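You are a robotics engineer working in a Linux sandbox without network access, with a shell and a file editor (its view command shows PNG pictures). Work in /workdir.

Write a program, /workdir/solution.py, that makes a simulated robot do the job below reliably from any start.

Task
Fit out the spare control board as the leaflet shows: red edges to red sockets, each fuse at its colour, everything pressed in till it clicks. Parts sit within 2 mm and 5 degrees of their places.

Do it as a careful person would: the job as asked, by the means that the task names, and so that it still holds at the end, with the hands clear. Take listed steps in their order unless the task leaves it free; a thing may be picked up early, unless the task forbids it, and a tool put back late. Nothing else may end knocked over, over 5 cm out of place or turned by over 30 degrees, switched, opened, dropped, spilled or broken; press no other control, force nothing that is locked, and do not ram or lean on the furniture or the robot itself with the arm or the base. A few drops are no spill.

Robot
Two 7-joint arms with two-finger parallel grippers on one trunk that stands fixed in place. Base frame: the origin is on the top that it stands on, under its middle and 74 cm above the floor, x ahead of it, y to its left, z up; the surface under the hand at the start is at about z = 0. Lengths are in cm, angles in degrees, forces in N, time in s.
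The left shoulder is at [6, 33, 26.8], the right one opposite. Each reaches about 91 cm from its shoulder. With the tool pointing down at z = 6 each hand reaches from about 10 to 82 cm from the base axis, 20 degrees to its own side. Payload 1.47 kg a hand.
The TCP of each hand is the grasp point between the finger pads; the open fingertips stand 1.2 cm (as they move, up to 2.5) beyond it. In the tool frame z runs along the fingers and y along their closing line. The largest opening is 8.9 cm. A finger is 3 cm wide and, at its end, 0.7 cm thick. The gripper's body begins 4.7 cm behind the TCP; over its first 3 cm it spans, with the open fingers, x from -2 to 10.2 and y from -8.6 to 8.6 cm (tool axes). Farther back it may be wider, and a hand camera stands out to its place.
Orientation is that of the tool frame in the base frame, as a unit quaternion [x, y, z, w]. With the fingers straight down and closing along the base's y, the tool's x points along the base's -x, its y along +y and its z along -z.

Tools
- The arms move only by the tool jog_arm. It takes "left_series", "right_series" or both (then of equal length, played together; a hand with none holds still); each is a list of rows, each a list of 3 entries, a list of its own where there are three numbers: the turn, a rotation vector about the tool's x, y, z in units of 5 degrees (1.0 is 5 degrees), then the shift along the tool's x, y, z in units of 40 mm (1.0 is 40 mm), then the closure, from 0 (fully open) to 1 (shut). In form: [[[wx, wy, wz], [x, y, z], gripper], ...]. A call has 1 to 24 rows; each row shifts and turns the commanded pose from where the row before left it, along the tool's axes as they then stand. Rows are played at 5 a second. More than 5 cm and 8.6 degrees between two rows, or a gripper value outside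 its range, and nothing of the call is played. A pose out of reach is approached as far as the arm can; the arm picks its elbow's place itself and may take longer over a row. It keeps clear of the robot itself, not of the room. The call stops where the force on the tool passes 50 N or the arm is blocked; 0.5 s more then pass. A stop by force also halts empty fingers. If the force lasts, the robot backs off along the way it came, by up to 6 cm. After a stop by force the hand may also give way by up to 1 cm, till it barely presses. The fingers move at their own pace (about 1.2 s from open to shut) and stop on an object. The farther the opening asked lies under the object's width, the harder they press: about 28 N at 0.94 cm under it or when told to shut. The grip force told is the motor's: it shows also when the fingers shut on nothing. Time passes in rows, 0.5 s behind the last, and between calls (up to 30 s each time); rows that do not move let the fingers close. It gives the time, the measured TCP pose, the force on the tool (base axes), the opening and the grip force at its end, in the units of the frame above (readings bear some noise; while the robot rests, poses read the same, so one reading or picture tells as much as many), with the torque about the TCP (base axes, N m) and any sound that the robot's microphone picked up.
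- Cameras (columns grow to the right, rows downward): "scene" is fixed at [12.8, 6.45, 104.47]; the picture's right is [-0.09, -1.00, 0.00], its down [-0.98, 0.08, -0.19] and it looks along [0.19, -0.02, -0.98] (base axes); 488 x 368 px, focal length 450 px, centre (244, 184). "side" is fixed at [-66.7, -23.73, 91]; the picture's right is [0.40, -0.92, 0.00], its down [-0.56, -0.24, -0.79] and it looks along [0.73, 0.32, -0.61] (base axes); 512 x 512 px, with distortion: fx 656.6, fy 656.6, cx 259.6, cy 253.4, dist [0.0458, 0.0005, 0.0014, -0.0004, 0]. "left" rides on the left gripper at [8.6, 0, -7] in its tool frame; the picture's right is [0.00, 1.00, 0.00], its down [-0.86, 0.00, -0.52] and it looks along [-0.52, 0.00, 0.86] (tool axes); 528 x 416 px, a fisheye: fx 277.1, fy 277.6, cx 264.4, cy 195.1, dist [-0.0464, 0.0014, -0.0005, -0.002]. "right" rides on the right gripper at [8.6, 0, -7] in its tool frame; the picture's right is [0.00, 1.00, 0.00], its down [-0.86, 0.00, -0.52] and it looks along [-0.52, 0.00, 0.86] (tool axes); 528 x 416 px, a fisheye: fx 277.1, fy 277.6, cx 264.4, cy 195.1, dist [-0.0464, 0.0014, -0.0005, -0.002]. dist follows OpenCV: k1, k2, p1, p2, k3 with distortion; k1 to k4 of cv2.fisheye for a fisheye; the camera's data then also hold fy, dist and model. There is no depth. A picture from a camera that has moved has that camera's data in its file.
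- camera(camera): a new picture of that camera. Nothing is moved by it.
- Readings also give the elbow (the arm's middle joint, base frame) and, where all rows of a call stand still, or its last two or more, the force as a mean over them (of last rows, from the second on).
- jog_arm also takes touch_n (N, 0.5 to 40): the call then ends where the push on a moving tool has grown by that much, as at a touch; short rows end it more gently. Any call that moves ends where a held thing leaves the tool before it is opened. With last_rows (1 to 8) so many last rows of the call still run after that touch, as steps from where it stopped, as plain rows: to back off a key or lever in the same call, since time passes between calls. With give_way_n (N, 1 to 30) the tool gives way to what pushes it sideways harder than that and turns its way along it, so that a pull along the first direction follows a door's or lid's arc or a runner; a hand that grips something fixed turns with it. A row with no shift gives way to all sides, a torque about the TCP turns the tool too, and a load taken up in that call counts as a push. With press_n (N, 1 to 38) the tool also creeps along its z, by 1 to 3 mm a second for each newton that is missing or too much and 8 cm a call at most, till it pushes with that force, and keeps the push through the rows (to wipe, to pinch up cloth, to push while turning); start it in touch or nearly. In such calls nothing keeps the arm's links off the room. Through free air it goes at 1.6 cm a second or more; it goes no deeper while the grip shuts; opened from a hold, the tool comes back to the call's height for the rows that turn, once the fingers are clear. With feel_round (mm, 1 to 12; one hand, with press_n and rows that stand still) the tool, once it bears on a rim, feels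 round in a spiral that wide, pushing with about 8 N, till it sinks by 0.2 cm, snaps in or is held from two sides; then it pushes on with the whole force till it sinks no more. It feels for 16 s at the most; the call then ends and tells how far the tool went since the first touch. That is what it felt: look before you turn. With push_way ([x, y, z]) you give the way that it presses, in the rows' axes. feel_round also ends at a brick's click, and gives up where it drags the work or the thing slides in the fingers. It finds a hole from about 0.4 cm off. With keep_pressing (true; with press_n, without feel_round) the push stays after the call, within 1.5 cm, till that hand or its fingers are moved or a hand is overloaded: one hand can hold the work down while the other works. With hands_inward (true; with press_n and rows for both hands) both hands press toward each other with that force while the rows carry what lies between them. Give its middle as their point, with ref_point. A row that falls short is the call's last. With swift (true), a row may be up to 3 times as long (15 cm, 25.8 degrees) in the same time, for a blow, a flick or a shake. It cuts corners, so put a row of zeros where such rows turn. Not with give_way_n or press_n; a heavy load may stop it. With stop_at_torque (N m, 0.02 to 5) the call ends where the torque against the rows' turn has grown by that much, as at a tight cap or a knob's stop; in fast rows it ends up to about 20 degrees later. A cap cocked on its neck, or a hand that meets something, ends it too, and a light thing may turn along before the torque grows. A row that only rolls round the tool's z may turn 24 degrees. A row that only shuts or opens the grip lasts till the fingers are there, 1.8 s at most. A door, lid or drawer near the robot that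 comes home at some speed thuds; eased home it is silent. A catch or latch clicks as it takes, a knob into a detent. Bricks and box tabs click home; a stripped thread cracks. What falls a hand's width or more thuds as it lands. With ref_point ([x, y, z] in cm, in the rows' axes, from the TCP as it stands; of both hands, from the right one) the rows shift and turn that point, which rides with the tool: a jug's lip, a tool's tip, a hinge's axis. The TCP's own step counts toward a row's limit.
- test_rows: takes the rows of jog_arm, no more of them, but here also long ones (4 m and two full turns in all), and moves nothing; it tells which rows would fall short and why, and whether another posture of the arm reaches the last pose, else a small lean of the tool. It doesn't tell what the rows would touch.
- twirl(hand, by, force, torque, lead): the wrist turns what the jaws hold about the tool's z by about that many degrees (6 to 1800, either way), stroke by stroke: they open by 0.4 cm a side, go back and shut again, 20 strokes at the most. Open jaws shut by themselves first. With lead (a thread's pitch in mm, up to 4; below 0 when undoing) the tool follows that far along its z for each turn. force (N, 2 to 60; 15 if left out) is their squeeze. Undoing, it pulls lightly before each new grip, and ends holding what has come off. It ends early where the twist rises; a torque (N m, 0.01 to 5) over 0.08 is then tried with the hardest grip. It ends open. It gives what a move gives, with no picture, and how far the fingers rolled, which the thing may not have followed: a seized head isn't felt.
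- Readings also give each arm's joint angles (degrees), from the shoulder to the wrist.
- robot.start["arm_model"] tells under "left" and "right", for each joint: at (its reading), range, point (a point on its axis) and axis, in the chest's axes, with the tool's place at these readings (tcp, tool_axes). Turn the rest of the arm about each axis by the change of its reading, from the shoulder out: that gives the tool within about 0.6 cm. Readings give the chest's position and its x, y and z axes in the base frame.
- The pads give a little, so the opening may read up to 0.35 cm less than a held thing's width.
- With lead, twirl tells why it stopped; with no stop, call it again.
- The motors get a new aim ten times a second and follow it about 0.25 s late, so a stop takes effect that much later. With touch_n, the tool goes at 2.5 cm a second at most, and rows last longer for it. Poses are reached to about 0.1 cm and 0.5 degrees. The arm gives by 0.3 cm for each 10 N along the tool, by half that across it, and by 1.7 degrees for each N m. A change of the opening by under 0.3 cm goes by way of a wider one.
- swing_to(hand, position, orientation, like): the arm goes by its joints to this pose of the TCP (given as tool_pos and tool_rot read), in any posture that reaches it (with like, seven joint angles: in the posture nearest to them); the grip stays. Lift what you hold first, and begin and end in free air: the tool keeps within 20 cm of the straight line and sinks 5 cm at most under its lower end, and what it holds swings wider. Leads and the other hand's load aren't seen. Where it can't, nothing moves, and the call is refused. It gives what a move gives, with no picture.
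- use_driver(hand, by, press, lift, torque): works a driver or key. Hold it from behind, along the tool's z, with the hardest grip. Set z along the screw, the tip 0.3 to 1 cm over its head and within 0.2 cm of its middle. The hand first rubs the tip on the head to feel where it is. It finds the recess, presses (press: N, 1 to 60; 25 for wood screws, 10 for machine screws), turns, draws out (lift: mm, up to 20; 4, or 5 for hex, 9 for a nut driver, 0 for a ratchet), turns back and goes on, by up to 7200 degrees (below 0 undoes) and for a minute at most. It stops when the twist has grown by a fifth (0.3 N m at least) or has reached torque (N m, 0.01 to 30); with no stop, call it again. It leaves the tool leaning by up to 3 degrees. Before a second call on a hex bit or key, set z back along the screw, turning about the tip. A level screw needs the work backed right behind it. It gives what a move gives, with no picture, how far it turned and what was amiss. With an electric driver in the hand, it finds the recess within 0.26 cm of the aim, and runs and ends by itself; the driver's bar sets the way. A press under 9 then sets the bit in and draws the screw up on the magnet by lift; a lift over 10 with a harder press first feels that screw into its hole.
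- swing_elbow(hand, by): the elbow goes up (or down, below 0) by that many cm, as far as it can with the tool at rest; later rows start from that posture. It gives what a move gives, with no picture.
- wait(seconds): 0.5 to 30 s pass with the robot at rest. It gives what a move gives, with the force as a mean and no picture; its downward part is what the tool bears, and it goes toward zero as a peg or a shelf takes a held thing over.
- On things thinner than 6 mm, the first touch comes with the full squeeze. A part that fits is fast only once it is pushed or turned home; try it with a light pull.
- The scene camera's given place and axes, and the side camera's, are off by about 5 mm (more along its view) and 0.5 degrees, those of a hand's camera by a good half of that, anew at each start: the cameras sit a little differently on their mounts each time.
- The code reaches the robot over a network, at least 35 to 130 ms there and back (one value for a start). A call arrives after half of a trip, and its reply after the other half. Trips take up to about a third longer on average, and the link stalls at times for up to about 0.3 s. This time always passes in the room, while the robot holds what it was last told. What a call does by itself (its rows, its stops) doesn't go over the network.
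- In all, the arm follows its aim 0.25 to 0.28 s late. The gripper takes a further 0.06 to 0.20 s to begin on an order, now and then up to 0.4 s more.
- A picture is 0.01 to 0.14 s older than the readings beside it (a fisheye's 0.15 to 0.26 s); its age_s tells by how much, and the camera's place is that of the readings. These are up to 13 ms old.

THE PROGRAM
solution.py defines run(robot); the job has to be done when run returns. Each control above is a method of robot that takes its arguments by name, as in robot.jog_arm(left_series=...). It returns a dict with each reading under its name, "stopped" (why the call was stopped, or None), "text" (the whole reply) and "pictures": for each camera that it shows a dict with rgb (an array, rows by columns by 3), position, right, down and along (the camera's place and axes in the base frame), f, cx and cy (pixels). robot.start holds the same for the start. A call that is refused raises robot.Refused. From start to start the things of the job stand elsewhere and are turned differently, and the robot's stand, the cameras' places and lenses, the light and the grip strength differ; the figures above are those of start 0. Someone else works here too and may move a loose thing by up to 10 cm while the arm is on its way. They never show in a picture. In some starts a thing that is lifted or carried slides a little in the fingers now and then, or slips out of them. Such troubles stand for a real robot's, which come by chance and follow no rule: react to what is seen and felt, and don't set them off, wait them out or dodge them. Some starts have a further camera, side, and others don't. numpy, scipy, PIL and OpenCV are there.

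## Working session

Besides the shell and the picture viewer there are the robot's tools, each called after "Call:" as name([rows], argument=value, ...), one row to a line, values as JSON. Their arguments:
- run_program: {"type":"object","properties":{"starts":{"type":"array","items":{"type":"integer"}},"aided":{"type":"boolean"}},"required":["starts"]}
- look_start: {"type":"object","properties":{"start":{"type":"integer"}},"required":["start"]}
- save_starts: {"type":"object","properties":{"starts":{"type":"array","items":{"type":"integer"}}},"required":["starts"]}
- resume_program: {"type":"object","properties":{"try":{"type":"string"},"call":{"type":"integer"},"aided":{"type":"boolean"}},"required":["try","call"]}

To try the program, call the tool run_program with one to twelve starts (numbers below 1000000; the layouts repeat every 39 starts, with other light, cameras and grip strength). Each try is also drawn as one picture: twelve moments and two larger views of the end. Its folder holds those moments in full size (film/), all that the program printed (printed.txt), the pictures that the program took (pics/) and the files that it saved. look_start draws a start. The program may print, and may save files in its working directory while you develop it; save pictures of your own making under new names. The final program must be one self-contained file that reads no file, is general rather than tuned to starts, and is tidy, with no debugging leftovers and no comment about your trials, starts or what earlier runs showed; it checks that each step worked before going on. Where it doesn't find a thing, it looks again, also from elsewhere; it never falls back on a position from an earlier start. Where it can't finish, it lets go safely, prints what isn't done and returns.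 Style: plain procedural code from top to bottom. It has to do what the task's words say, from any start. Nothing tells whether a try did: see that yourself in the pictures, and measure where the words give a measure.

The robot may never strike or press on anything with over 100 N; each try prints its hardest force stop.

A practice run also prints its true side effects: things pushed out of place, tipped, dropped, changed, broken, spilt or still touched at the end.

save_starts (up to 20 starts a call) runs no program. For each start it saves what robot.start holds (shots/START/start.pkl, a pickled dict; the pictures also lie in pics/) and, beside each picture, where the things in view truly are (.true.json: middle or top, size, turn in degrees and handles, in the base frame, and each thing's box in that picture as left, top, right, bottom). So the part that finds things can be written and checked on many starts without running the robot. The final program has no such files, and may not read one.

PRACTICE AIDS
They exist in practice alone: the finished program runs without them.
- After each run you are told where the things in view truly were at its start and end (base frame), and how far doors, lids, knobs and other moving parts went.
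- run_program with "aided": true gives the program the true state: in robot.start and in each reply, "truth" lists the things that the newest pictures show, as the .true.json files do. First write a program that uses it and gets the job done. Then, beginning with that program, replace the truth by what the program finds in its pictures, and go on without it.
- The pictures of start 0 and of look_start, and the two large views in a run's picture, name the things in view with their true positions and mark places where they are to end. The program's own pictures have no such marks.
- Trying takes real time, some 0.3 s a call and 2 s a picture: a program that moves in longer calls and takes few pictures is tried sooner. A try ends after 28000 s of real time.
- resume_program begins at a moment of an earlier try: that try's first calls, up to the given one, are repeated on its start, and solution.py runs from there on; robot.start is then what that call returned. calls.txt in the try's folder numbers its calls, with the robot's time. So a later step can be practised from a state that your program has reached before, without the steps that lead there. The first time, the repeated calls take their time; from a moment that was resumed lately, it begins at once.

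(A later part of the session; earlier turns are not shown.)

```bash
cd /workdir && cat mk.py && cat src/head.py src/geom.py src/models.py
```

```text
import sys
src=''.join(open(f'src/{f}.py').read()+'\n\n' for f in 'head geom models arm motion vision views dev2'.split()+sys.argv[1:])
open('solution.py','w').write(src); compile(src,'s','exec')
import time

import cv2
import numpy as np
from scipy.spatial.transform import Rotation

state = {}

# ---------------------------------------------------------------- geometry

UP = np.array([0.0, 0.0, 1.0])
POINT_DOWN = np.diag([-1.0, 1.0, -1.0])


def unit(v):
    return np.asarray(v, float) / (np.linalg.norm(v) + 1e-12)


def turn(axis, degrees):
    axis = np.eye(3)["xyz".index(axis)] if isinstance(axis, str) else unit(axis)
    return cv2.Rodrigues(axis * np.radians(degrees))[0]


def frame(rot=None, pos=(0, 0, 0)):
    T = np.eye(4)
    T[:3, :3] = np.eye(3) if rot is None else rot
    T[:3, 3] = pos
    return T


def inverse(T):
    return frame(T[:3, :3].T, -T[:3, :3].T @ T[:3, 3])


def apply(T, points):
    return np.asarray(points, float) @ T[:3, :3].T + T[:3, 3]


def shifted(T, by):
    return frame(T[:3, :3], T[:3, 3] + by)


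def rotation_vector(rot):
    return Rotation.from_matrix(rot).as_rotvec()


def nudged(T, step):
    """T shifted by step[:3] and turned about its own origin by step[3:], both in the outer axes."""
    return frame(cv2.Rodrigues(np.array(step[3:], float))[0] @ T[:3, :3], T[:3, 3] + step[:3])


def difference(A, B):
    """The step that nudges B onto A."""
    return np.r_[A[:3, 3] - B[:3, 3], rotation_vector(A[:3, :3] @ B[:3, :3].T)]


def apart(A, B):
    step = difference(A, B)
    return np.linalg.norm(step[:3]), np.degrees(np.linalg.norm(step[3:]))


def heading(T, axis=0):
    return np.degrees(np.arctan2(T[1, axis], T[0, axis]))


# ---------------------------------------------------------------- cameras


def camera_frame(picture):
    u, _, vt = np.linalg.svd(np.column_stack([picture["right"], picture["down"], picture["along"]]))
    return frame(u @ vt, picture["position"])


def lens_of(picture):
    return {"f": np.array([picture["f"], picture.get("fy", picture["f"])]),
            "centre": np.array([picture["cx"], picture["cy"]]),
            "dist": np.array(picture.get("dist", np.zeros(5)), float),
            "fisheye": picture.get("model") == "fisheye"}


def project(lens, points):
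    """Pixels of points given in the camera's frame."""
    points = np.asarray(points, float)
    k = lens["dist"]
    if lens["fisheye"]:
        radius = np.hypot(points[..., 0], points[..., 1]) + 1e-9
        angle = np.minimum(np.arctan2(radius, points[..., 2]), 1.45)
        a2 = angle * angle
        scale = angle * (1 + a2 * (k[0] + a2 * (k[1] + a2 * (k[2] + a2 * k[3])))) / radius
        flat = points[..., :2] * scale[..., None]
    else:
        flat = points[..., :2] / np.maximum(points[..., 2:], 1e-3)
        r2 = np.minimum((flat ** 2).sum(-1, keepdims=True), 4.0)
        flat = flat * (1 + r2 * (k[0] + r2 * k[1]))
    return flat * lens["f"] + lens["centre"]


def rays(lens, pixels):
    """Unit directions, in the camera's frame, through these pixels."""
    flat = (np.asarray(pixels, float) - lens["centre"]) / lens["f"]
    radius = np.hypot(flat[..., 0], flat[..., 1]) + 1e-9
    k = lens["dist"] if lens["fisheye"] else np.r_[lens["dist"][:2], 0, 0]
    a = radius
    for _ in range(6):
        a2 = np.minimum(a * a, 2.2)
        a = radius / (1 + a2 * (k[0] + a2 * (k[1] + a2 * (k[2] + a2 * k[3]))))
    angle = a if lens["fisheye"] else np.arctan(a)
    return np.concatenate([flat * (np.sin(angle) / radius)[..., None], np.cos(angle)[..., None]], -1)
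# ---------------------------------------------------------------- the things, as boxes (cm)
# Each part has its origin under its middle at the tips of its pins, with its red edge toward -x.
# The board's x runs to the right as seen from its front, its y toward the leaflet.

COLOURS = {
    "blue": (0.14, 0.2, 0.7), "gold": (0.7, 0.47, 0.06), "sky": (0.13, 0.42, 0.72), "yellow": (0.8, 0.65, 0.1),
    "red": (0.68, 0.14, 0.14), "green": (0.2, 0.58, 0.25), "plug": (0.12, 0.4, 0.15), "purple": (0.25, 0.17, 0.45),
    "orange": (0.7, 0.28, 0.07), "white": (0.7, 0.7, 0.68), "black": (0.1, 0.1, 0.1), "steel": (0.65, 0.65, 0.65),
    "pin": (0.55, 0.4, 0.15), "solder": (0.7, 0.6, 0.35), "red hole": (0.25, 0.03, 0.03),
    "black hole": (0.03, 0.03, 0.03), "chip": (0.16, 0.16, 0.16), "pcb": (0.1, 0.32, 0.2),
    "plate": (0.38, 0.39, 0.41), "grey": (0.56, 0.56, 0.57), "paper": (0.72, 0.7, 0.66)}
PITCH, PCB_TOP, SOCKET_TOP = 0.254, 1.56, 2.39
DRIVER_XS = (-5.7, -3.6, -1.5, 0.6, 2.7)
FUSE_YS = (-0.8, -2.4, -4.0)
FUSES = {"red": "red fuse", "sky": "blue fuse", "yellow": "yellow fuse"}
# The board's pin sockets: (colour, x, y, pins).
SOCKETS = ([(colour, x + side, 2.5, 8) for x in DRIVER_XS for colour, side in (("red", -0.635), ("black", 0.635))]
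           + [("red", -6.2, -2.6, 13), ("black", -1.6, -2.6, 10), ("red", 0.81, -2.6, 7), ("black", 2.59, -2.6, 7)])


def block(material, x, y, width, depth, z0, z1):
    return (material, x - width / 2, x + width / 2, y - depth / 2, y + depth / 2, z0, z1)


def spaced(count, pitch):
    return (np.arange(count) - (count - 1) / 2) * pitch


def ring(material, x, y, width, depth, wall, z0, z1):
    return ([block(material, x + side * (width - wall) / 2, y, wall, depth, z0, z1) for side in (-1, 1)]
            + [block(material, x, y + side * (depth - wall) / 2, width, wall, z0, z1) for side in (-1, 1)])


def module_boxes(colour, width, depth, edge, row_x, pins):
    """A small circuit board with a red edge, standing on a red and a black row of pins."""
    boxes = [block(colour, 0, 0, width, depth, 0.85, 1.0), block("red", (edge - width) / 2, 0, edge, depth, 1.0, 1.005)]
    for material, x, count in zip(("red", "black"), (-row_x, row_x), pins):
        boxes.append(block(material, x, 0, 0.24, count * PITCH - 0.01, 0.6, 0.85))
        for y in spaced(count, PITCH):
            boxes += [block("pin", x, y, 0.045, 0.045, 0, 0.6), block("solder", x, y, 0.08, 0.08, 1.0, 1.03)]
    return boxes


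def heatsink_boxes(colour, width, depth, top, fins):
    return ([block(colour, 0, 0, width, depth, 1.0, 1.29)]
            + [block(colour, x, 0, 0.094, depth, 1.29, top) for x in spaced(fins, (width - 0.094) / (fins - 1))])


def board_boxes():
    boxes = [block("plate", 0, 0, 18.85, 13.1, 0, 0.6), block("pcb", 0, 0, 16.4, 10.4, 1.4, PCB_TOP)]
    for colour, x, y, pins in SOCKETS:
        length = pins * PITCH + 0.135
        boxes += ring(colour, x, y, 0.39, length, 0.08, PCB_TOP, SOCKET_TOP)
        boxes += [block(colour, x, y + rib, 0.38, 0.06, PCB_TOP, SOCKET_TOP - 0.07) for rib in spaced(pins - 1, PITCH)]
        boxes.append(block(colour + " hole", x, y, 0.37, length - 0.02, PCB_TOP, SOCKET_TOP - 0.09))
    boxes += [block("chip", x, 0.86, 0.5, 0.4, PCB_TOP, PCB_TOP + 0.03) for x in DRIVER_XS]
    for x in (-7.15, 4.15):
        boxes += ring("black", x, 2.5, 0.71, 2.78, 0.13, PCB_TOP, 2.18)
    boxes += ring("green", 6.3, 2.7, 2.49, 1.37, 0.11, PCB_TOP, 2.48) + [("green", 5.1, 5.75, 2.97, 3.35, PCB_TOP, 2.4)]
    for y, colour in zip(FUSE_YS, FUSES):
        boxes += ring("black", 6.2, y, 2.05, 0.65, 0.2, PCB_TOP, SOCKET_TOP)
        boxes += [block("black hole", 6.2, y, 2.0, 0.6, PCB_TOP, SOCKET_TOP - 0.05),
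                  block(colour, 4.79, y, 0.6, 0.6, PCB_TOP, PCB_TOP + 0.01)]
    return boxes


def make_model(boxes, solids=None):
    """A drawable model from rows of (material, x0, x1, y0, y1, z0, z1); solids are its coarser shape."""
    spans = np.array([box[1:] for box in boxes], float).reshape(-1, 3, 2)
    lo, hi = spans.min(2), spans.max(2)
    names = sorted({box[0] for box in boxes})
    coarse = np.array([box[1:] for box in solids or boxes], float).reshape(-1, 3, 2)
    return {"lo": lo, "hi": hi, "corners": lo[:, None] + SIGNS * (hi - lo)[:, None],
            "bounds": (lo.min(0), hi.max(0)), "names": names,
            "material": np.array([names.index(box[0]) for box in boxes]),
            "colours": np.array([COLOURS[name] for name in names], float),
            "centres": coarse.mean(2), "halves": np.ptp(coarse, axis=2) / 2}


def make_models():
    solid = lambda *sizes: block("", *sizes)
    models = {}
    for kind, colour in (("axis driver", "blue"), ("extruder driver", "gold")):
        models[kind] = make_model(
            module_boxes("white", 1.51, 2.02, 0.2, 0.635, (8, 8)) + heatsink_boxes(colour, 1.09, 1.38, 2.18, 5),
            [solid(0, 0, 1.52, 2.03, 0.6, 1.0), solid(0, 0, 1.1, 1.4, 1.0, 2.2), solid(0, 0, 1.34, 1.86, 0, 0.6)])
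    for colour, kind in FUSES.items():
        models[kind] = make_model(
            [block(colour, 0, 0, 1.88, 0.48, 0.64, 1.81)] + [block("steel", x, 0, 0.5, 0.07, 0, 0.64) for x in (-0.47, 0.47)],
            [solid(0, 0, 1.9, 0.5, 0.64, 1.82), solid(0, 0, 1.46, 0.08, 0, 0.64)])
    models["terminal block"] = make_model(
        [block("green", 0, 0, 2.28, 1.28, 0.9, 2.24), ("plug", -0.5, 1.05, -0.485, 0.485, 0, 0.9),
         ("plug", -1.05, -0.5, -0.485, 0.17, 0, 0.9)]
        + [block("black", x, -0.64, 0.33, 0.01, 1.22, 1.71) for x in spaced(4, 0.51)]
        + [block("steel", x, 0.1, 0.25, 0.25, 2.24, 2.25) for x in spaced(4, 0.51)],
        [solid(0, 0, 2.3, 1.3, 0.9, 2.25), solid(0, 0, 2.1, 0.97, 0, 0.9)])
    models["radio module"] = make_model(
        module_boxes("black", 2.09, 2.8, 0.24, 0.89, (7, 7)) + [block("steel", 0, -0.3, 1.42, 1.74, 1.0, 1.42)],
        [solid(0, 0, 2.1, 2.8, 0.85, 1.0), solid(0, -0.3, 1.44, 1.76, 1.0, 1.42), solid(0, 0, 2.03, 1.8, 0, 0.85)])
    models["host module"] = make_model(
        module_boxes("purple", 5.49, 3.97, 0.31, 2.3, (13, 10)) + heatsink_boxes("steel", 3.39, 2.99, 2.1, 11),
        [solid(0, 0, 5.5, 4.0, 0.85, 1.0), solid(0, 0, 3.4, 3.0, 1.0, 2.1), solid(0, 0, 4.85, 3.3, 0, 0.85)])
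    fan = [block("orange", 0, 0, 11.88, 4.18, 2.73, 2.98)]
    for side in (-1, 1):
        fan += [block("orange", side * 5.65, 0, 0.58, 4.18, 0.6, 2.73), block("orange", side * 5.65, 0, 0.3, 2.4, 0, 0.6),
                block("black", side * 2.6, 0, 3.98, 3.98, 2.98, 3.98)]
    models["fan bridge"] = make_model(fan)
    plate = block("grey", 0, 0, 17, 11, 0, 0.52)
    models["driver holder"] = make_model(
        [plate] + [block("grey", 2.78 * k, 2.8 if k % 2 else -2.8, 1.02, 1.8, 0.5, 1.32) for k in range(-2, 3)])
    models["module holder"] = make_model(
        [plate, block("grey", -3.85, 2.45, 4.3, 3, 0.5, 1.35), block("grey", 4.78, 2.45, 1.55, 2.2, 0.5, 1.35)]
        + [block("grey", 2.22 + x, -3.1, 2.3, 0.8, 0.5, 1.41) for x in spaced(3, 4.03)])
    models["board"] = make_model(
        board_boxes(),
        [solid(0, 0, 19, 13.1, 0, 0.75), solid(0, 0, 16.4, 10.4, 0.6, PCB_TOP + 0.05), solid(6.3, 2.7, 2.5, 1.4, 1, 2.48)]
        + [solid(x, y, 0.42, pins * PITCH + 0.14, 1, SOCKET_TOP) for _, x, y, pins in SOCKETS]
        + [solid(x, 2.5, 0.72, 2.8, 1, 2.2) for x in (-7.15, 4.15)]
        + [solid(6.2, y, 2.06, 0.66, 1, SOCKET_TOP) for y in FUSE_YS])
    return models


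SIGNS = np.array([[x, y, z] for x in (0, 1) for y in (0, 1) for z in (0, 1)])
MODELS = make_models()
```

```bash
cd /workdir && cat src/arm.py src/motion.py
```

```text
# ---------------------------------------------------------------- arms: kinematics and clearance

HANDS = ("left", "right")
# Balls (link, x, y, z, radius) that cover the right arm standing straight up, from its shoulder;
# the left arm is its mirror image.
ARM_BALLS = np.array([
    [2, 0, 8, 0, 6.0], [2, 0, 8, 9, 6.0], [2, 0, 0, 11, 5.8], [3, 0, 0, 20, 5.4], [3, 4.5, 0, 28.5, 5.6],
    [4, 5.3, -9, 29.3, 5.2], [4, 0, -8, 36, 5.2], [4, -2.5, 0, 39, 5.0], [4, -2.5, 0, 45, 4.6],
    [5, -2.5, -2, 50, 4.4], [5, -2.5, -6.5, 54, 3.4], [5, -2.5, -7.5, 59, 3.4], [5, -2.5, -7, 63.5, 4.2],
    [6, -2.5, 0, 63.5, 4.8], [6, -6.5, 0, 63.5, 4.8], [6, -10.1, 0, 63, 4.8], [6, -10.1, 0, 69, 4.4]])
# Balls (x, y, z, radius) that cover the gripper's body, knuckles and camera, in the tool frame.
HAND_BALLS = np.array([
    [0, 0, -15, 4.4], [0, 0, -11.5, 4.2], [0, 3.2, -7.7, 3.0], [0, -3.2, -7.7, 3.0], [0, 0, -7.7, 3.0],
    [8.6, 0, -7.5, 1.9], [5.5, 0, -9, 1.6], [-4.0, 0, -9.8, 2.6],
    [0, 6.5, -5.5, 2.2], [0, -6.5, -5.5, 2.2]])
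TRUNK_BALLS = np.array([[0, 0, 3, 6], [4, 0, 9, 3.8], [-1, 0, 9, 5], [-6, 0, 9, 5]]
                       + [[-0.2 * (z - 10), 0, z, 3.0] for z in range(14, 95, 4)], float)


def read_arm_model(hand):
    """Joint axes and tool frame of the arm standing straight up, in the base frame."""
    model = state["readings"]["arm_model"][hand]
    chest = frame(np.array(state["readings"]["chest axes"]).T, state["readings"]["chest position"])
    points, axes, T = [], [], chest
    for point, axis, angle in zip(np.array(model["point"]), np.array(model["axis"]), model["at"]):
        points.append(apply(T, point))
        axes.append(unit(T[:3, :3] @ axis))
        rot = turn(axis, -angle)
        T = T @ frame(rot, point - rot @ point)
    u, _, vt = np.linalg.svd(np.array(model["tool_axes"]).T)
    tool = T @ frame(u @ vt, model["tcp"])
    axes = np.array(axes)
    cross = np.cross(np.eye(3)[None], axes[:, None, :])
    links = np.r_[ARM_BALLS[:, 0], np.full(len(HAND_BALLS), 7)].astype(int) - 1
    mirror = [1, 1 if hand == "right" else -1, 1]
    centres = np.vstack([ARM_BALLS[:, 1:4] * mirror + points[0], apply(tool, HAND_BALLS[:, :3])])
    column = [np.r_[points[0][:2], z, 6.3] for z in (0, 6, 12, 18, 24, 28)]
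    return {"points": np.array(points), "axes": axes, "cross": cross, "cross2": cross @ cross, "tool": tool,
            "range": np.array(model["range"]), "links": links, "centres": centres,
            "radii": np.r_[ARM_BALLS[:, 4], HAND_BALLS[:, 3]], "column": np.array(column)}


def link_frames(hand, joints):
    """For postures (n, 7): turns (n, 7, 3, 3) and shifts (n, 7, 3) of the links from the straight arm."""
    arm = state["arms"][hand]
    a = np.radians(np.atleast_2d(joints))[..., None, None]
    own = np.eye(3) + np.sin(a) * arm["cross"] + (1 - np.cos(a)) * arm["cross2"]
    shift = arm["points"] - (own @ arm["points"][..., None])[..., 0]
    for i in range(1, 7):
        shift[:, i] = shift[:, i - 1] + (own[:, i - 1] @ shift[:, i, :, None])[..., 0]
        own[:, i] = own[:, i - 1] @ own[:, i]
    return own, shift


def tool_frames(hand, joints):
    rot, shift = link_frames(hand, joints)
    T = np.tile(np.eye(4), (len(rot), 1, 1))
    T[:, :3, :3], T[:, :3, 3] = rot[:, 6], shift[:, 6]
    return T @ state["arms"][hand]["tool"]


def solve_postures(hand, goals, seeds, rounds=30):
    """Postures near the seeds (n, 7) that put the tool at the goals, and which of them get there."""
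    arm = state["arms"][hand]
    q = np.array(seeds, float).reshape(-1, 7)
    goals = np.broadcast_to(goals, (len(q), 4, 4))
    reached = np.zeros(len(q), bool)
    todo = np.arange(len(q))
    for _ in range(rounds):
        rot, shift = link_frames(hand, q[todo])
        tip = rot[:, 6] @ arm["tool"][:3, 3] + shift[:, 6]
        rest = goals[todo, :3, :3] @ (rot[:, 6] @ arm["tool"][:3, :3]).transpose(0, 2, 1)
        error = np.hstack([(goals[todo, :3, 3] - tip) / 30, rotation_vector(rest)])
        size = np.linalg.norm(error, axis=1)
        reached[todo] = size < 0.002
        axes = (rot @ arm["axes"][..., None])[..., 0]
        points = (rot @ arm["points"][..., None])[..., 0] + shift
        J = np.concatenate([np.cross(axes, tip[:, None] - points) / 30, axes], 2)
        error *= np.minimum(1, 0.6 / (size + 1e-9))[:, None]
        step = J @ np.linalg.solve(J.transpose(0, 2, 1) @ J + 0.003 * np.eye(6), error[..., None])
        moved = q[todo] + np.degrees(step[..., 0])
        moved[:, ::2] = (moved[:, ::2] + 180) % 360 - 180
        moved[:, 1::2] = np.clip(moved[:, 1::2], arm["range"][1::2, 0], arm["range"][1::2, 1])
        q[todo] = moved
        todo = todo[size >= 0.002]
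        if not len(todo):
            break
    return q, reached & (joint_margin(hand, q) > 0)


def joint_margin(hand, joints):
    limits = state["arms"][hand]["range"]
    return np.minimum(joints - limits[:, 0], limits[:, 1] - joints).min(-1)


def arm_balls(hand, joints):
    arm = state["arms"][hand]
    rot, shift = link_frames(hand, joints)
    return (rot[:, arm["links"]] @ arm["centres"][..., None])[..., 0] + shift[:, arm["links"]]


def box_distance(points, boxes):
    """Least signed distance of points (..., 3) from boxes given as (frame, half sizes)."""
    least = np.full(points.shape[:-1], 99.0)
    for T, half in boxes:
        out = np.abs((points - T[:3, 3]) @ T[:3, :3]) - half
        least = np.minimum(least, np.linalg.norm(np.maximum(out, 0), axis=-1) + np.minimum(out.max(-1), 0))
    return least


def ball_gap(centres, radii, others):
    """Least gap between balls (n, k, 3) and fixed balls (m, 4)."""
    squared = (centres ** 2).sum(-1)[..., None] - 2 * centres @ others[:, :3].T + (others[:, :3] ** 2).sum(-1)
    return (np.sqrt(np.maximum(squared, 0)) - others[:, 3] - radii[:, None]).min((1, 2))


def other_hand(hand):
    return HANDS[1 - HANDS.index(hand)]


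def joints_of(hand):
    return np.array(state["readings"][hand + "_joint angles"])


def clearance(hand, joints, extra=(), other=None):
    """Least gap (cm) from the arm in these postures to the room, the things and the robot itself.

    extra holds further balls in the tool frame; other is the other arm's posture, if it counts.
    """
    arm = state["arms"][hand]
    joints = np.atleast_2d(joints)
    centres, radii, links = arm_balls(hand, joints), arm["radii"], arm["links"]
    if len(extra):
        tools = tool_frames(hand, joints)
        more = (tools[:, None, :3, :3] @ extra[:, :3, None])[..., 0] + tools[:, None, :3, 3]
        centres, radii = np.concatenate([centres, more], 1), np.r_[radii, extra[:, 3]]
        links = np.r_[links, np.full(len(extra), 6)]
    room = np.minimum(centres[..., 2], box_distance(centres, state["walls"]) - 2)
    low = centres[..., 2] - radii < 9
    room[low] = np.minimum(room[low], box_distance(centres[low], low_boxes()))
    gap = (room - radii).min(1)
    fixed = np.vstack([TRUNK_BALLS, state["arms"][other_hand(hand)]["column"]])
    gap = np.minimum(gap, ball_gap(centres, radii, fixed) - 0.5)
    gap = np.minimum(gap, ball_gap(centres[:, links >= 4], radii[links >= 4], arm["column"]) - 0.5)
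    for near, far in ((links == 1, links >= 4), (links == 2, links >= 5), ((links == 3) | (links == 4), links == 6)):
        between = np.linalg.norm(centres[:, near, None] - centres[:, None, far], axis=-1)
        gap = np.minimum(gap, (between - radii[near, None] - radii[far]).min((1, 2)))
    if other is not None:
        name = other_hand(hand)
        balls = np.c_[arm_balls(name, other)[0], state["arms"][name]["radii"]]
        tips = np.r_[tool_frames(name, other)[0, :3, 3], 6.0]
        gap = np.minimum(gap, ball_gap(centres, radii, np.vstack([balls, tips])) - 2)
    return gap


def travel_balls(hand):
    """Balls round the fingers and what they hold, for moves through free air."""
    half = state["readings"][hand + "_finger_gap"] / 2 + 0.4
    balls = [[0, half, 0.8, 2.2], [0, -half, 0.8, 2.2]]
    part = state["held"][hand]
    if part is not None:
        lo, hi = MODELS[part["kind"]]["bounds"]
        radius = np.linalg.norm((hi - lo)[1:]) / 2 + 0.3
        for x in np.linspace(lo[0], hi[0], 5)[[1, 3]]:
            balls.append(np.r_[apply(part["in_hand"], np.r_[x, (lo + hi)[1:] / 2]), radius])
    return np.array(balls)


def posture_cost(hand, joints, gap):
    """Low for postures with room to spare, far from the joints' limits and with the elbow up."""
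    limits = state["arms"][hand]["range"]
    margins = np.minimum(joints - limits[:, 0], limits[:, 1] - joints)
    rot, shift = link_frames(hand, joints)
    elbow = (rot[:, 3] @ state["arms"][hand]["points"][3] + shift[:, 3])[:, 2]
    return ((np.maximum(0, 1 - margins / 30) ** 2).sum(1) * 4 + np.maximum(0, 1 - gap / 5) ** 2 * 4
            + np.maximum(0, 1 - np.abs(joints[:, 5]) / 25) ** 2 + np.maximum(0, 1 - (joints[:, 3] - 20) / 25) * 2
            + (56 - elbow) / 15 + (joints[:, 4] / 130) ** 2 + (joints[:, 2] / 130) ** 2)


def find_postures(hand, goals, extra=(), other=None, least_gap=0.6, seeds=24):
    """For each goal, the clear postures that reach it and their costs, best first."""
    arm = state["arms"][hand]
    goals = np.array(goals).reshape(-1, 4, 4)
    q = state["random"].normal([0, 10, 0, 110, 0, 50, 0], [40, 35, 50, 30, 70, 45, 130], (len(goals), seeds, 7))
    toward = goals[:, :3, 3] - 20 * goals[:, :3, 2] - arm["points"][0]
    q[..., 0] += (np.degrees(np.arctan2(toward[:, 1], toward[:, 0])) * arm["axes"][0, 2])[:, None]
    q[:, 0] = joints_of(hand)
    q = np.clip(q.reshape(-1, 7), arm["range"][:, 0], arm["range"][:, 1])
    q, good = solve_postures(hand, np.repeat(goals, seeds, 0), q)
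    good &= joint_margin(hand, q) > 5
    cost = np.full(len(q), np.inf)
    if good.any():
        gap = clearance(hand, q[good], extra, other)
        cost[good] = np.where(gap >= least_gap, posture_cost(hand, q[good], gap), np.inf)
    found = []
    for postures, costs in zip(q.reshape(-1, seeds, 7), cost.reshape(-1, seeds)):
        order = np.argsort(costs)[:np.isfinite(costs).sum()]
        found.append((postures[order], costs[order]))
    return found


def plan_path(hand, start, goal):
    """Postures to pass, ending with the goal, such that straight joint moves between them are clear."""
    extra, other = travel_balls(hand), joints_of(other_hand(hand))
    weights = np.array([1, 1, 0.8, 0.8, 0.5, 0.5, 0.3])
    ends = np.array([start, goal])
    end_gaps = clearance(hand, ends, extra, other)

    def clear(a, b):
        q = np.linspace(a, b, 3 + int(np.abs((b - a) * weights).max() / 2))
        from_ends = np.linalg.norm((q[:, None] - ends) * weights, axis=-1)
        needed = np.minimum(2.5, (end_gaps - 0.4 + from_ends / 25).min(1))
        return bool((clearance(hand, q, extra, other) >= needed).all())

    if clear(start, goal):
        return [goal]
    trees = [[(start, None)], [(goal, None)]]
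    for tree, tool in zip(trees, tool_frames(hand, ends)):
        for rise in (5, 12, 22):
            q, good = solve_postures(hand, shifted(tool, rise * UP), tree[-1][0])
            if good[0] and clear(tree[-1][0], q[0]):
                tree.append((q[0], len(tree) - 1))
    limits = state["arms"][hand]["range"]
    for attempt in range(1500):
        tree, target = trees[attempt % 2], trees[1 - attempt % 2]
        if attempt >= 2:
            aim = start + (goal - start) * state["random"].uniform() + state["random"].normal(0, 20 + attempt / 15, 7)
            aim = np.clip(aim, limits[:, 0] + 8, limits[:, 1] - 8)
            near = int(np.argmin([np.linalg.norm((q - aim) * weights) for q, _ in tree]))
            aim = tree[near][0] + (aim - tree[near][0]) * min(1, 50 / np.linalg.norm((aim - tree[near][0]) * weights))
            if not clear(tree[near][0], aim):
                continue
            tree.append((aim, near))
        near = int(np.argmin([np.linalg.norm((q - tree[-1][0]) * weights) for q, _ in target]))
        if clear(tree[-1][0], target[near][0]):
            break
    else:
        return None
    halves = []
    for nodes, index in ((tree, len(tree) - 1), (target, near)):
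        halves.append([])
        while index is not None:
            halves[-1].append(nodes[index][0])
            index = nodes[index][1]
    first, second = halves if tree is trees[0] else halves[::-1]
    chain, path = first[::-1] + second, []
    while len(chain) > 1:
        reach = next(i for i in range(len(chain) - 1, 0, -1) if i == 1 or clear(chain[0], chain[i]))
        chain = chain[reach:]
        path.append(chain[0])
    return path
# ---------------------------------------------------------------- moving the hands

FULL_GAP = 8.9


def call(name, **arguments):
    reply = getattr(state["robot"], name)(**arguments)
    state["readings"].update(reply)
    trace(name, arguments, reply)
    return reply


def tool_pose(hand):
    readings = state["readings"]
    return frame(Rotation.from_quat(readings[hand + "_tool_rot"]).as_matrix(), readings[hand + "_tool_pos"])


def rows_between(start, goal, closure, step, degrees):
    spin = rotation_vector(start[:3, :3].T @ goal[:3, :3])
    shift = goal[:3, 3] - start[:3, 3]
    count = max(1, int(np.ceil(max(np.linalg.norm(shift) / step, np.degrees(np.linalg.norm(spin)) / degrees))))
    rows = []
    for i in range(count):
        rot = start[:3, :3] @ cv2.Rodrigues(spin * i / count)[0]
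        rows.append([(np.degrees(spin) / count / 5).tolist(), (rot.T @ shift / count / 4).tolist(), float(closure)])
    return rows


def jog(hand, *goals, step=2.5, degrees=7.0, rest=0, **options):
    """Leads the commanded pose straight through the goals; gives the last reply."""
    rows, start = [], state["aim"][hand]
    for goal in goals:
        rows += rows_between(start, goal, state["closure"][hand], step, degrees)
        start = goal
    rows += [[[0, 0, 0], [0, 0, 0], float(state["closure"][hand])]] * rest
    for i in range(0, len(rows), 24):
        reply = call("jog_arm", **{hand + "_series": rows[i:i + 24]}, **options)
        if reply["stopped"]:
            break
    distance, angle = apart(tool_pose(hand), start)
    state["aim"][hand] = tool_pose(hand) if reply["stopped"] or distance > 1.2 or angle > 3 else start
    return reply


def arrived(hand, goal):
    distance, angle = apart(tool_pose(hand), goal)
    return distance < 0.8 and angle < 3


def set_gap(hand, gap):
    state["closure"][hand] = float(np.clip(1 - gap / FULL_GAP, 0, 1))
    return jog(hand, state["aim"][hand])[hand + "_finger_gap"]


def swing(hand, posture, goal=None):
    """One joint move to the posture, in halves where the tool would stray far from the straight line."""
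    start = joints_of(hand)
    tips = tool_frames(hand, np.linspace(start, posture, 9))[:, :3, 3]
    stray = np.linalg.norm(tips - np.linspace(tips[0], tips[-1], 9), axis=1).max()
    if stray > 12 or tips[:, 2].min() < min(tips[0, 2], tips[-1, 2]) - 3:
        return swing(hand, (start + posture) / 2) and swing(hand, posture, goal)
    goal = tool_frames(hand, posture)[0] if goal is None else goal
    try:
        reply = call("swing_to", hand=hand, position=goal[:3, 3].tolist(), like=posture.tolist(),
                     orientation=Rotation.from_matrix(goal[:3, :3]).as_quat().tolist())
    except state["robot"].Refused as refusal:
        trace("refused", posture, refusal)
        return False
    done = not reply["stopped"] and arrived(hand, goal)
    state["aim"][hand] = goal if done else tool_pose(hand)
    return done


def travel(hand, goal, postures=None):
    """Brings the tool through free air to the goal, in one of the given or of the best postures."""
    if postures is None:
        postures, costs = find_postures(hand, goal, travel_balls(hand), joints_of(other_hand(hand)), 0.2, 60)[0]
        postures = postures[np.argsort(costs + np.abs(postures - joints_of(hand)).max(1) / 120)]
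    for posture in postures[:4]:
        path = plan_path(hand, joints_of(hand), posture)
        if path is not None and all(swing(hand, q) for q in path[:-1]) and swing(hand, posture, goal):
            return True
    return False
```

```bash
cd /workdir && cat src/vision.py src/views.py src/dev2.py
```

```text
# ---------------------------------------------------------------- fitting box models to pictures

FAR = np.float32(1e4)
FACE_NORMALS = np.repeat(np.eye(3), 2, 0) * np.tile([-1, 1], 3)[:, None]


def bounding_corners(model):
    lo, hi = model["bounds"]
    return lo + SIGNS * (hi - lo)


def middle_of(model):
    return sum(model["bounds"]) / 2


def blur(image, sigma):
    return cv2.GaussianBlur(image, (0, 0), sigma, borderType=cv2.BORDER_REPLICATE).reshape(image.shape)


def sample_rays(view, density):
    """Rays (3, rows, columns) through the whole picture; staggered, so that straight edges fall evenly."""
    cache = state.setdefault("rays", {})
    key = (view["name"], density)
    if key not in cache:
        v, u = np.indices((int(view["rgb"].shape[0] * density), int(view["rgb"].shape[1] * density)))
        pixels = np.dstack([u + (v * 0.618) % 1, v + (u * 0.618) % 1]) / density - 0.5
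        cache[key] = np.ascontiguousarray(rays(view["lens"], pixels).transpose(2, 0, 1), np.float32)
    return cache[key]


def window_round(view, points, pad):
    """The pixel box (left, top, right, bottom) that holds these points, or None if they are out of view."""
    local = apply(inverse(view["camera"]), points)
    pixels = project(view["lens"], np.vstack([local, (local + local[::-1][np.argsort(local[:, 0])]) / 2]))
    size = np.array(view["rgb"].shape[1::-1])
    lo = np.clip(np.floor((pixels.min(0) - pad) / 2) * 2, 0, size).astype(int)
    hi = np.clip(np.ceil((pixels.max(0) + pad) / 2) * 2, 0, size).astype(int)
    return (*lo, *hi) if (hi - lo).min() >= 12 and local[:, 2].max() > 1 else None


def cast(model, T, view, window, density):
    """Depth and box number for each ray of the window; also the rays and their origin in the model's frame."""
    left, top, right, bottom = (int(edge * density) for edge in window)
    camera = inverse(T) @ view["camera"]
    along = np.tensordot(camera[:3, :3].astype(np.float32), sample_rays(view, density)[:, top:bottom, left:right], 1)
    reciprocal = 1 / (along + np.float32(1e-12))
    local = apply(inverse(camera), model["corners"])
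    pixels = (project(view["lens"], local) + 0.5) * density - [left, top]
    span = (pixels.max(1) - pixels.min(1)).max(1, keepdims=True)
    pad = 1.5 + span * span / (1000 * density)
    size = [right - left, bottom - top]
    first = np.clip(pixels.min(1) - pad, 0, size).astype(int)
    last = np.clip(pixels.max(1) + pad + 1, 0, size).astype(int)
    lo = (model["lo"] - camera[:3, 3]).astype(np.float32)[..., None, None]
    hi = (model["hi"] - camera[:3, 3]).astype(np.float32)[..., None, None]
    depth = np.full(size[::-1], FAR)
    number = np.full(size[::-1], -1, np.int32)
    for i in np.flatnonzero((last > first).all(1) & (local[..., 2].max(1) > 0.5)):
        area = np.s_[first[i, 1]:last[i, 1], first[i, 0]:last[i, 0]]
        a, b = lo[i] * reciprocal[(slice(None),) + area], hi[i] * reciprocal[(slice(None),) + area]
        enter = np.minimum(a, b).max(0)
        hit = (enter < np.maximum(a, b).min(0)) & (enter < depth[area]) & (enter > 0)
        np.copyto(depth[area], enter, where=hit)
        number[area][hit] = i
    return depth, number, along, camera[:3, 3].astype(np.float32)


def make_patch(view, model, T, pad, screens=()):
    """The piece of a view round a model, with the (model, pose) pairs that may hide some of it."""
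    window = window_round(view, apply(T, bounding_corners(model)), pad)
    if window is None:
        return None
    return {"view": view, "window": window, "screens": list(screens) + view["fingers"], "layers": {}}


def patch_layer(patch, scale, density):
    """The patch's pixels at a scale, their weights, and the depth of what may hide the model."""
    if (scale, density) not in patch["layers"]:
        view, (left, top, right, bottom) = patch["view"], patch["window"]
        size = (int((right - left) * scale), int((bottom - top) * scale))
        image = cv2.resize(view["rgb"][top:bottom, left:right], size, interpolation=cv2.INTER_AREA)
        usable = cv2.resize(view["usable"][top:bottom, left:right], size, interpolation=cv2.INTER_AREA)
        depth = np.full((size[1] * density, size[0] * density), FAR)
        for model, T in patch["screens"]:
            depth = np.minimum(depth, cast(model, T, view, patch["window"], scale * density)[0])
        patch["layers"][scale, density] = image, usable, depth
    return patch["layers"][scale, density]


def colour_priors(model, T, groups, up):
    """Expected colour of each (material, face) group, and how firmly it is held: shade and gloss are loose."""
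    albedo = model["colours"][groups // 6]
    facing = FACE_NORMALS[groups % 6] @ T[:3, :3].T @ up
    expected = albedo * (0.74 + 0.26 * facing)[:, None]
    gloss = np.where(facing > 0.6, 0.5, 0.07) + 0.6 * (np.ptp(albedo, axis=1) < 0.1 * albedo.max(1)) * albedo[:, 0]
    spread = (0.4 ** 2 * albedo[:, :, None] * albedo[:, None, :] + (gloss ** 2)[:, None, None]
              + 0.06 ** 2 * np.eye(3))
    return expected, 0.06 ** 2 * np.linalg.inv(spread)


def compare(model, T, patch, level, slopes=True):
    """Draws the model into the patch in the best fitting colours and tells how well that matches.

    Gives the cost with and without the model, and the normal equations for a nudge about the model's origin.
    """
    scale, density, sigma, sharpen = level
    view = patch["view"]
    image, usable, screen = patch_layer(patch, scale, density)
    height, width = usable.shape
    depth, number, along, origin = cast(model, T, view, patch["window"], scale * density)
    hit = (number >= 0) & (depth < screen + 0.1)
    if hit.sum() < 6:
        return None
    shrink = lambda a: cv2.resize(a.astype(np.float32), (width, height), interpolation=cv2.INTER_AREA)
    hidden = cv2.dilate(shrink((number >= 0) & ~hit), np.ones((3, 3), np.uint8))
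    mask = (usable * (hidden < 0.1))[..., None]
    boxes, direction = number[hit], along[:, hit].T
    entry = (np.where(direction > 0, model["lo"][boxes], model["hi"][boxes]) - origin) / (direction + 1e-12)
    axis = entry.argmax(1)
    faces = 2 * axis + (direction[np.arange(len(axis)), axis] < 0)
    groups, members = np.unique(model["material"][boxes] * 6 + faces, return_inverse=True)
    count = len(groups)
    label = np.full(hit.shape, count)
    label[hit] = members
    rows, columns = np.nonzero(hit)
    cover = np.bincount(((rows // density) * width + columns // density) * count + members,
                        minlength=height * width * count).reshape(height, width, count)
    cover = cover.astype(np.float32) / density ** 2
    outside = (cv2.dilate(shrink(number >= 0), np.ones((3, 3), np.uint8)) < 0.05) * usable + 1e-5
    outside = np.dstack([image * outside[..., None], outside]).astype(np.float32)
    behind = blur(outside, 2.0) + 0.02 * cv2.blur(outside, (21, 21))
    behind = behind[..., :3] / behind[..., 3:]

    def filtered(layers, own):
        layers = blur(blur(layers, own) * mask if own else layers * mask, sigma)
        return (layers - sharpen * blur(layers, 2.0)).reshape(height * width, -1)

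    lens_blur = 0.62 * scale
    empty = 1 - blur(cover.sum(2), lens_blur)[..., None]
    target, basis = filtered(image - empty * behind, 0), filtered(cover, lens_blur)
    expected, firmness = colour_priors(model, T, groups, view["up"])
    firmness = firmness * (0.5 * (basis ** 2).sum(0) + 0.02)[:, None, None]
    prior = np.zeros((count, 3, count, 3))
    prior[np.arange(count), :, np.arange(count), :] = firmness
    prior = prior.reshape(3 * count, 3 * count)
    tolerance = 0.22 * (1 - 0.65 * sharpen)
    weight = np.ones((height * width, 1), np.float32)
    for _ in range(2):
        system = np.kron(basis.T @ (basis * weight), np.eye(3)) + prior
        colours = np.linalg.solve(system, (basis.T @ (target * weight)).ravel() + prior @ expected.ravel())
        residual = target - basis @ colours.reshape(-1, 3).astype(np.float32)
        squared = (residual ** 2).sum(1, keepdims=True) / tolerance ** 2
        weight = 1 / np.sqrt(1 + squared)
    off = colours - expected.ravel()
    plain = (filtered(image - behind, 0) ** 2).sum(1) / tolerance ** 2
    result = {"cost": float(2 * (np.sqrt(1 + squared) - 1).sum() + off @ prior @ off / tolerance ** 2),
              "plain": float(2 * (np.sqrt(1 + plain) - 1).sum()), "area": float((cover * mask).sum()),
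              "colours": colours.reshape(-1, 3), "groups": groups, "residual": residual, "cover": cover,
              "behind": behind, "weight": weight, "mask": mask}
    if not slopes:
        return result

    palette = np.vstack([colours.reshape(-1, 3), np.zeros(3)]).astype(np.float32)
    to_camera = inverse(view["camera"]) @ T
    change = np.zeros((height * width, 18), np.float32)
    for axis, (down, right) in enumerate(((0, 1), (1, 0))):
        rows, columns = np.nonzero(label[down:, right:] != label[:label.shape[0] - down, :label.shape[1] - right])
        pair = (rows, columns), (rows + down, columns + right)
        shades = [palette[label[at]] + (label[at] == count)[:, None] * behind[at[0] // density, at[1] // density]
                  for at in pair]
        second = depth[pair[1]] < depth[pair[0]]
        at = rows + down * second, columns + right * second
        point = origin + along[:, at[0], at[1]].T * depth[at][:, None]
        local = apply(to_camera, point)
        moved = project(view["lens"], local[:, None] + 0.01 * np.vstack([np.zeros(3), view["camera"][:3, :3]]))
        flow = (moved[:, 1:, axis] - moved[:, :1, axis]) * (100 * scale)
        flow = np.hstack([flow, np.cross(point @ T[:3, :3].T, flow)])
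        values = ((shades[0] - shades[1])[:, :, None] * flow[:, None, :] / (2 * density)).reshape(-1, 18)
        for at in pair:
            np.add.at(change, (at[0] // density) * width + at[1] // density, values.astype(np.float32))
    J = filtered(change.reshape(height, width, 18), lens_blur).reshape(-1, 3, 6)
    weighted = (J * weight[:, :, None]).reshape(-1, 6)
    coupling = (basis.T @ weighted.reshape(-1, 18)).reshape(3 * count, 6)
    result["H"] = (weighted.T @ J.reshape(-1, 6) - coupling.T @ np.linalg.solve(system, coupling)) / tolerance ** 2
    result["J"] = J
    result["g"] = weighted.T @ residual.ravel() / tolerance ** 2
    return result


# Levels of detail: picture scale, rays per pixel and side, extra blur, and how much of the smooth part is dropped.
ROUGH, MEDIUM, FINE = (0.5, 1, 1.3, 0.0), (0.5, 2, 0.7, 0.6), (1, 2, 0.6, 0.95)


def firmness_of(shift, degrees):
    """Information matrix for these standard deviations (one number or one per axis)."""
    return np.diag(1 / np.r_[np.broadcast_to(shift, 3), np.radians(np.broadcast_to(degrees, 3))] ** 2)


def refine(model, T, patches, levels, anchor=None):
    """Gauss-Newton on the pose. anchor is (pose, information): what is known beforehand.

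    Gives the pose, the last comparison of each patch, and the information about the pose.
    """
    damping = firmness_of(0.8, 25)
    results, H = [], np.zeros((6, 6))
    for level, rounds in levels:
        for _ in range(rounds):
            results = [r for r in (compare(model, T, patch, level) for patch in patches) if r]
            if not results:
                return T, results, H
            H, g = sum(r["H"] for r in results), sum(r["g"] for r in results)
            pull = (anchor[1], anchor[1] @ difference(anchor[0], T)) if anchor else (0, 0)
            step = 1.3 * np.linalg.solve(H + pull[0] + damping, g + pull[1])
            T = nudged(T, step)
            if step @ H @ step < 0.0003 * sum(r["plain"] for r in results):
                break
    return T, results, H
TABLE_COLOUR = np.array([0.75, 0.6, 0.38])


def finger_tip(gap):
    """How far the fingertips stand beyond the TCP at this opening."""
    return np.sqrt(5.47 ** 2 - (gap / 2 - 0.9) ** 2) - 2.96


def finger_boxes(gap):
    tip, boxes = finger_tip(gap), []
    for side in (-1, 1):
        inner = side * gap / 2
        boxes += [("black", -1.6, 1.6, inner, inner + side * 0.62, tip - 4.0, tip),
                  ("black", -0.8, 0.8, inner, inner + side * 1.3, tip - 5.0, tip - 0.7),
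                  ("black", -1.7, 1.7, inner, inner + side * 2.6, tip - 8.0, tip - 4.0)]
    return boxes


def light_of(rgb, usable):
    """Colour and strength of the light, judged by the bench top."""
    pixels = rgb[::4, ::4][usable[::4, ::4] > 0]
    red, green, blue = (pixels + 0.01).T
    wood = (red > 0.25) & (green / red > 0.62) & (green / red < 0.95) & (blue / green > 0.42) & (blue / green < 0.76)
    if wood.sum() < 50:
        return np.ones(3)
    bright = pixels[wood][red[wood] >= np.median(red[wood])]
    return np.median(bright, 0) / TABLE_COLOUR


def make_view(name, picture):
    rgb = picture["rgb"].astype(np.float32) / 255
    view = {"name": name, "lens": lens_of(picture), "rgb": rgb, "nominal": camera_frame(picture), "up": UP,
            "fingers": [], "usable": np.ones(rgb.shape[:2], np.float32)}
    view["camera"] = view["nominal"] @ state["mount"].get(name, np.eye(4))
    if name in HANDS:
        view["tool"] = view["nominal"] @ inverse(state["camera_in_tool"][name])
        view["gap"] = state["readings"][name + "_finger_gap"]
        view["fingers"] = [(make_model(finger_boxes(view["gap"])), view["tool"])]
        along = sample_rays(view, 1)
        view["usable"] = ((along[2] > 0.52) & (along[1] < 0.62 * along[2])).astype(np.float32)
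    view["rgb"] = (rgb / light_of(rgb, view["usable"])).astype(np.float32)
    return view


def look(hand, settle=0.7):
    time.sleep(settle)
    picture = state["robot"].camera(camera=hand)["pictures"][hand]
    view = make_view(hand, picture)
    trace("picture", picture, view)
    return view


def fit(model, T, views, levels, anchor=None, screens=(), pad=10):
    patches = [patch for patch in (make_patch(view, model, T, pad, screens) for view in views) if patch]
    return refine(model, T, patches, levels, anchor)


def calibrate():
    """Solves for the board's pose and the cameras' mounts from all sightings of the board."""
    for _ in range(3):
        H, g = np.zeros((18, 18)), np.zeros(18)
        H[:6, :6] = firmness_of([5, 5, 0.04], [0.1, 0.1, 10])
        flat = frame(turn("z", heading(state["board"])), state["board"][:3, 3] * [1, 1, 0])
        g[:6] = H[:6, :6] @ difference(flat, state["board"])
        for i, hand in enumerate(HANDS):
            own = np.s_[6 + 6 * i:12 + 6 * i]
            H[own, own] = firmness_of(0.25, 0.4)
            g[own] = H[own, own] @ difference(np.eye(4), state["mount"][hand])
            for nominal, seen, information in state["sightings"][hand]:
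                camera = nominal @ state["mount"][hand]
                lever = np.cross(np.eye(3), state["board"][:3, 3] - camera[:3, 3])
                J = np.zeros((6, 18))
                J[:, :6] = np.eye(6)
                J[:, own] = -np.block([[np.eye(3), -lever], [np.zeros((3, 3)), np.eye(3)]]) @ np.kron(np.eye(2), camera[:3, :3])
                H += J.T @ information @ J
                g += J.T @ information @ difference(camera @ seen, state["board"])
        step = np.linalg.solve(H, g)
        state["board"] = nudged(state["board"], step[:6])
        for i, hand in enumerate(HANDS):
            state["mount"][hand] = state["mount"][hand] @ nudged(np.eye(4), step[6 + 6 * i:12 + 6 * i])


def sight_board(view, levels, screens=()):
    T, results, H = fit(MODELS["board"], state["board"], [view], levels, (state["board"], firmness_of(0.3, 0.5)), screens)
    spread = np.linalg.inv(H * 0.02 + firmness_of(5, 20)) + np.linalg.inv(firmness_of(0.03, 0.12))
    state["sightings"][view["name"]].append((view["nominal"], inverse(view["camera"]) @ T, np.linalg.inv(spread)))
    return T
import pickle, time
np.set_printoptions(precision=2, suppress=True, linewidth=200)
def log(*a):
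    with open('log.txt','a') as f: print(*a,file=f)
def low_boxes(): return state['low']
def trace(name,a,r):
    if name=='refused': log('REFUSED',a,r); return
    if name=='picture':
        pickle.dump(dict(pic=a,cam=r['name'],gap=r.get('gap'),cit=state['camera_in_tool'],mount=dict(state['mount']),board=state.get('board'),tag=state.get('tag',''),extra=state.get('extra')),open(f"v{state['n']:03d}_{r['name']}_{state.get('tag','')}.pkl",'wb')); state['n']+=1; return
    if name in('swing_to','jog_arm'):
        h=a.get('hand') or ('left' if 'left_series' in a else 'right')
        log(name,h,'t',r['clock'],r[h+'_tool_pos'],'q',r[h+'_joint angles'],'dq',(np.array(r[h+'_joint angles'])-a['like']) if 'like' in a else '','gap',r[h+'_finger_gap'],r[h+'_grip_force'],'F',r[h+'_wrist_force'],r['stopped'] or '',[v for k,v in r.items() if 'sound' in k or 'short' in k] or '', 'real %.0f'%(time.time()-state['t0']))
def snap(c,tag=''):
    r=call('camera',camera=c); pic=r['pictures'][c]
    d={k:v for k,v in state['readings'].items() if k not in('pictures','text','arm_model')}
    pickle.dump(dict(pic=pic,r=d,cam=c,tag=tag),open(f"v{state['n']:03d}_{c}_{tag}.pkl",'wb')); state['n']+=1
    return pic
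def dev_init(robot,board):
    state.update(robot=robot,readings=dict(robot.start),random=np.random.default_rng(0),n=0,t0=time.time())
    state['arms']={h:read_arm_model(h) for h in HANDS}
    state['aim']={h:tool_pose(h) for h in HANDS}; state['closure']={h:0.0 for h in HANDS}; state['held']={h:None for h in HANDS}
    state['mount']={h:np.eye(4) for h in HANDS}; state['sightings']={h:[] for h in HANDS}
    state['camera_in_tool']={h:inverse(tool_pose(h))@camera_frame(robot.start['pictures'][h]) for h in HANDS}
    B=frame(turn('z',board[2]),[board[0],board[1],0]); state['board']=B
    th=robot.start['truth']; th=th['things'] if isinstance(th,dict) else th
    th=pickle.loads(TRUTH)[START] if 0 else th
    state['things']=th
    state['walls']=[(B@frame(None,[0,92,0]),np.array([300,50,300])),(B@frame(None,[-111,0,0]),np.array([50,300,300])),(B@frame(None,[95,32,13]),np.array([28,12,14]))]
    state['low']=[(B@frame(None,[0,0,1]),np.array([10,6.5,1.5]))]
    for t in th:
        T=frame(turn('z',t['yaw']),t['centre'])
        if t['name']=='leaflet':
            state['walls']+=[(T@frame(turn('x',55),[0,-0.3,0]),np.array([21,16.3,.5])),(T@frame(None,[0,5,-6.5]),np.array([21,5,6.6]))]
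        else:
            hs=np.array(t['size'])/2; hs[2]=(t['foot_top_z'][1]-t['foot_top_z'][0])/2
            if t['tilt']>30: hs[:2]=1.2
            state['low'].append((T,hs))
CAM=frame(np.array([[0,1,0],[-0.857,0,-0.5153],[-0.5153,0,0.857]]).T,[8.63,0,-7.0])
def view_pose(target,az,tilt,local):
    """tool whose camera side points to azimuth az, leaning toward it by tilt, with target at tool coordinates local"""
    R=turn('z',az+180)@POINT_DOWN@turn('y',-tilt)
    return frame(R,np.array(target)-R@np.array(local))

def deg(d): return np.r_[d[:3],np.degrees(d[3:])]
```

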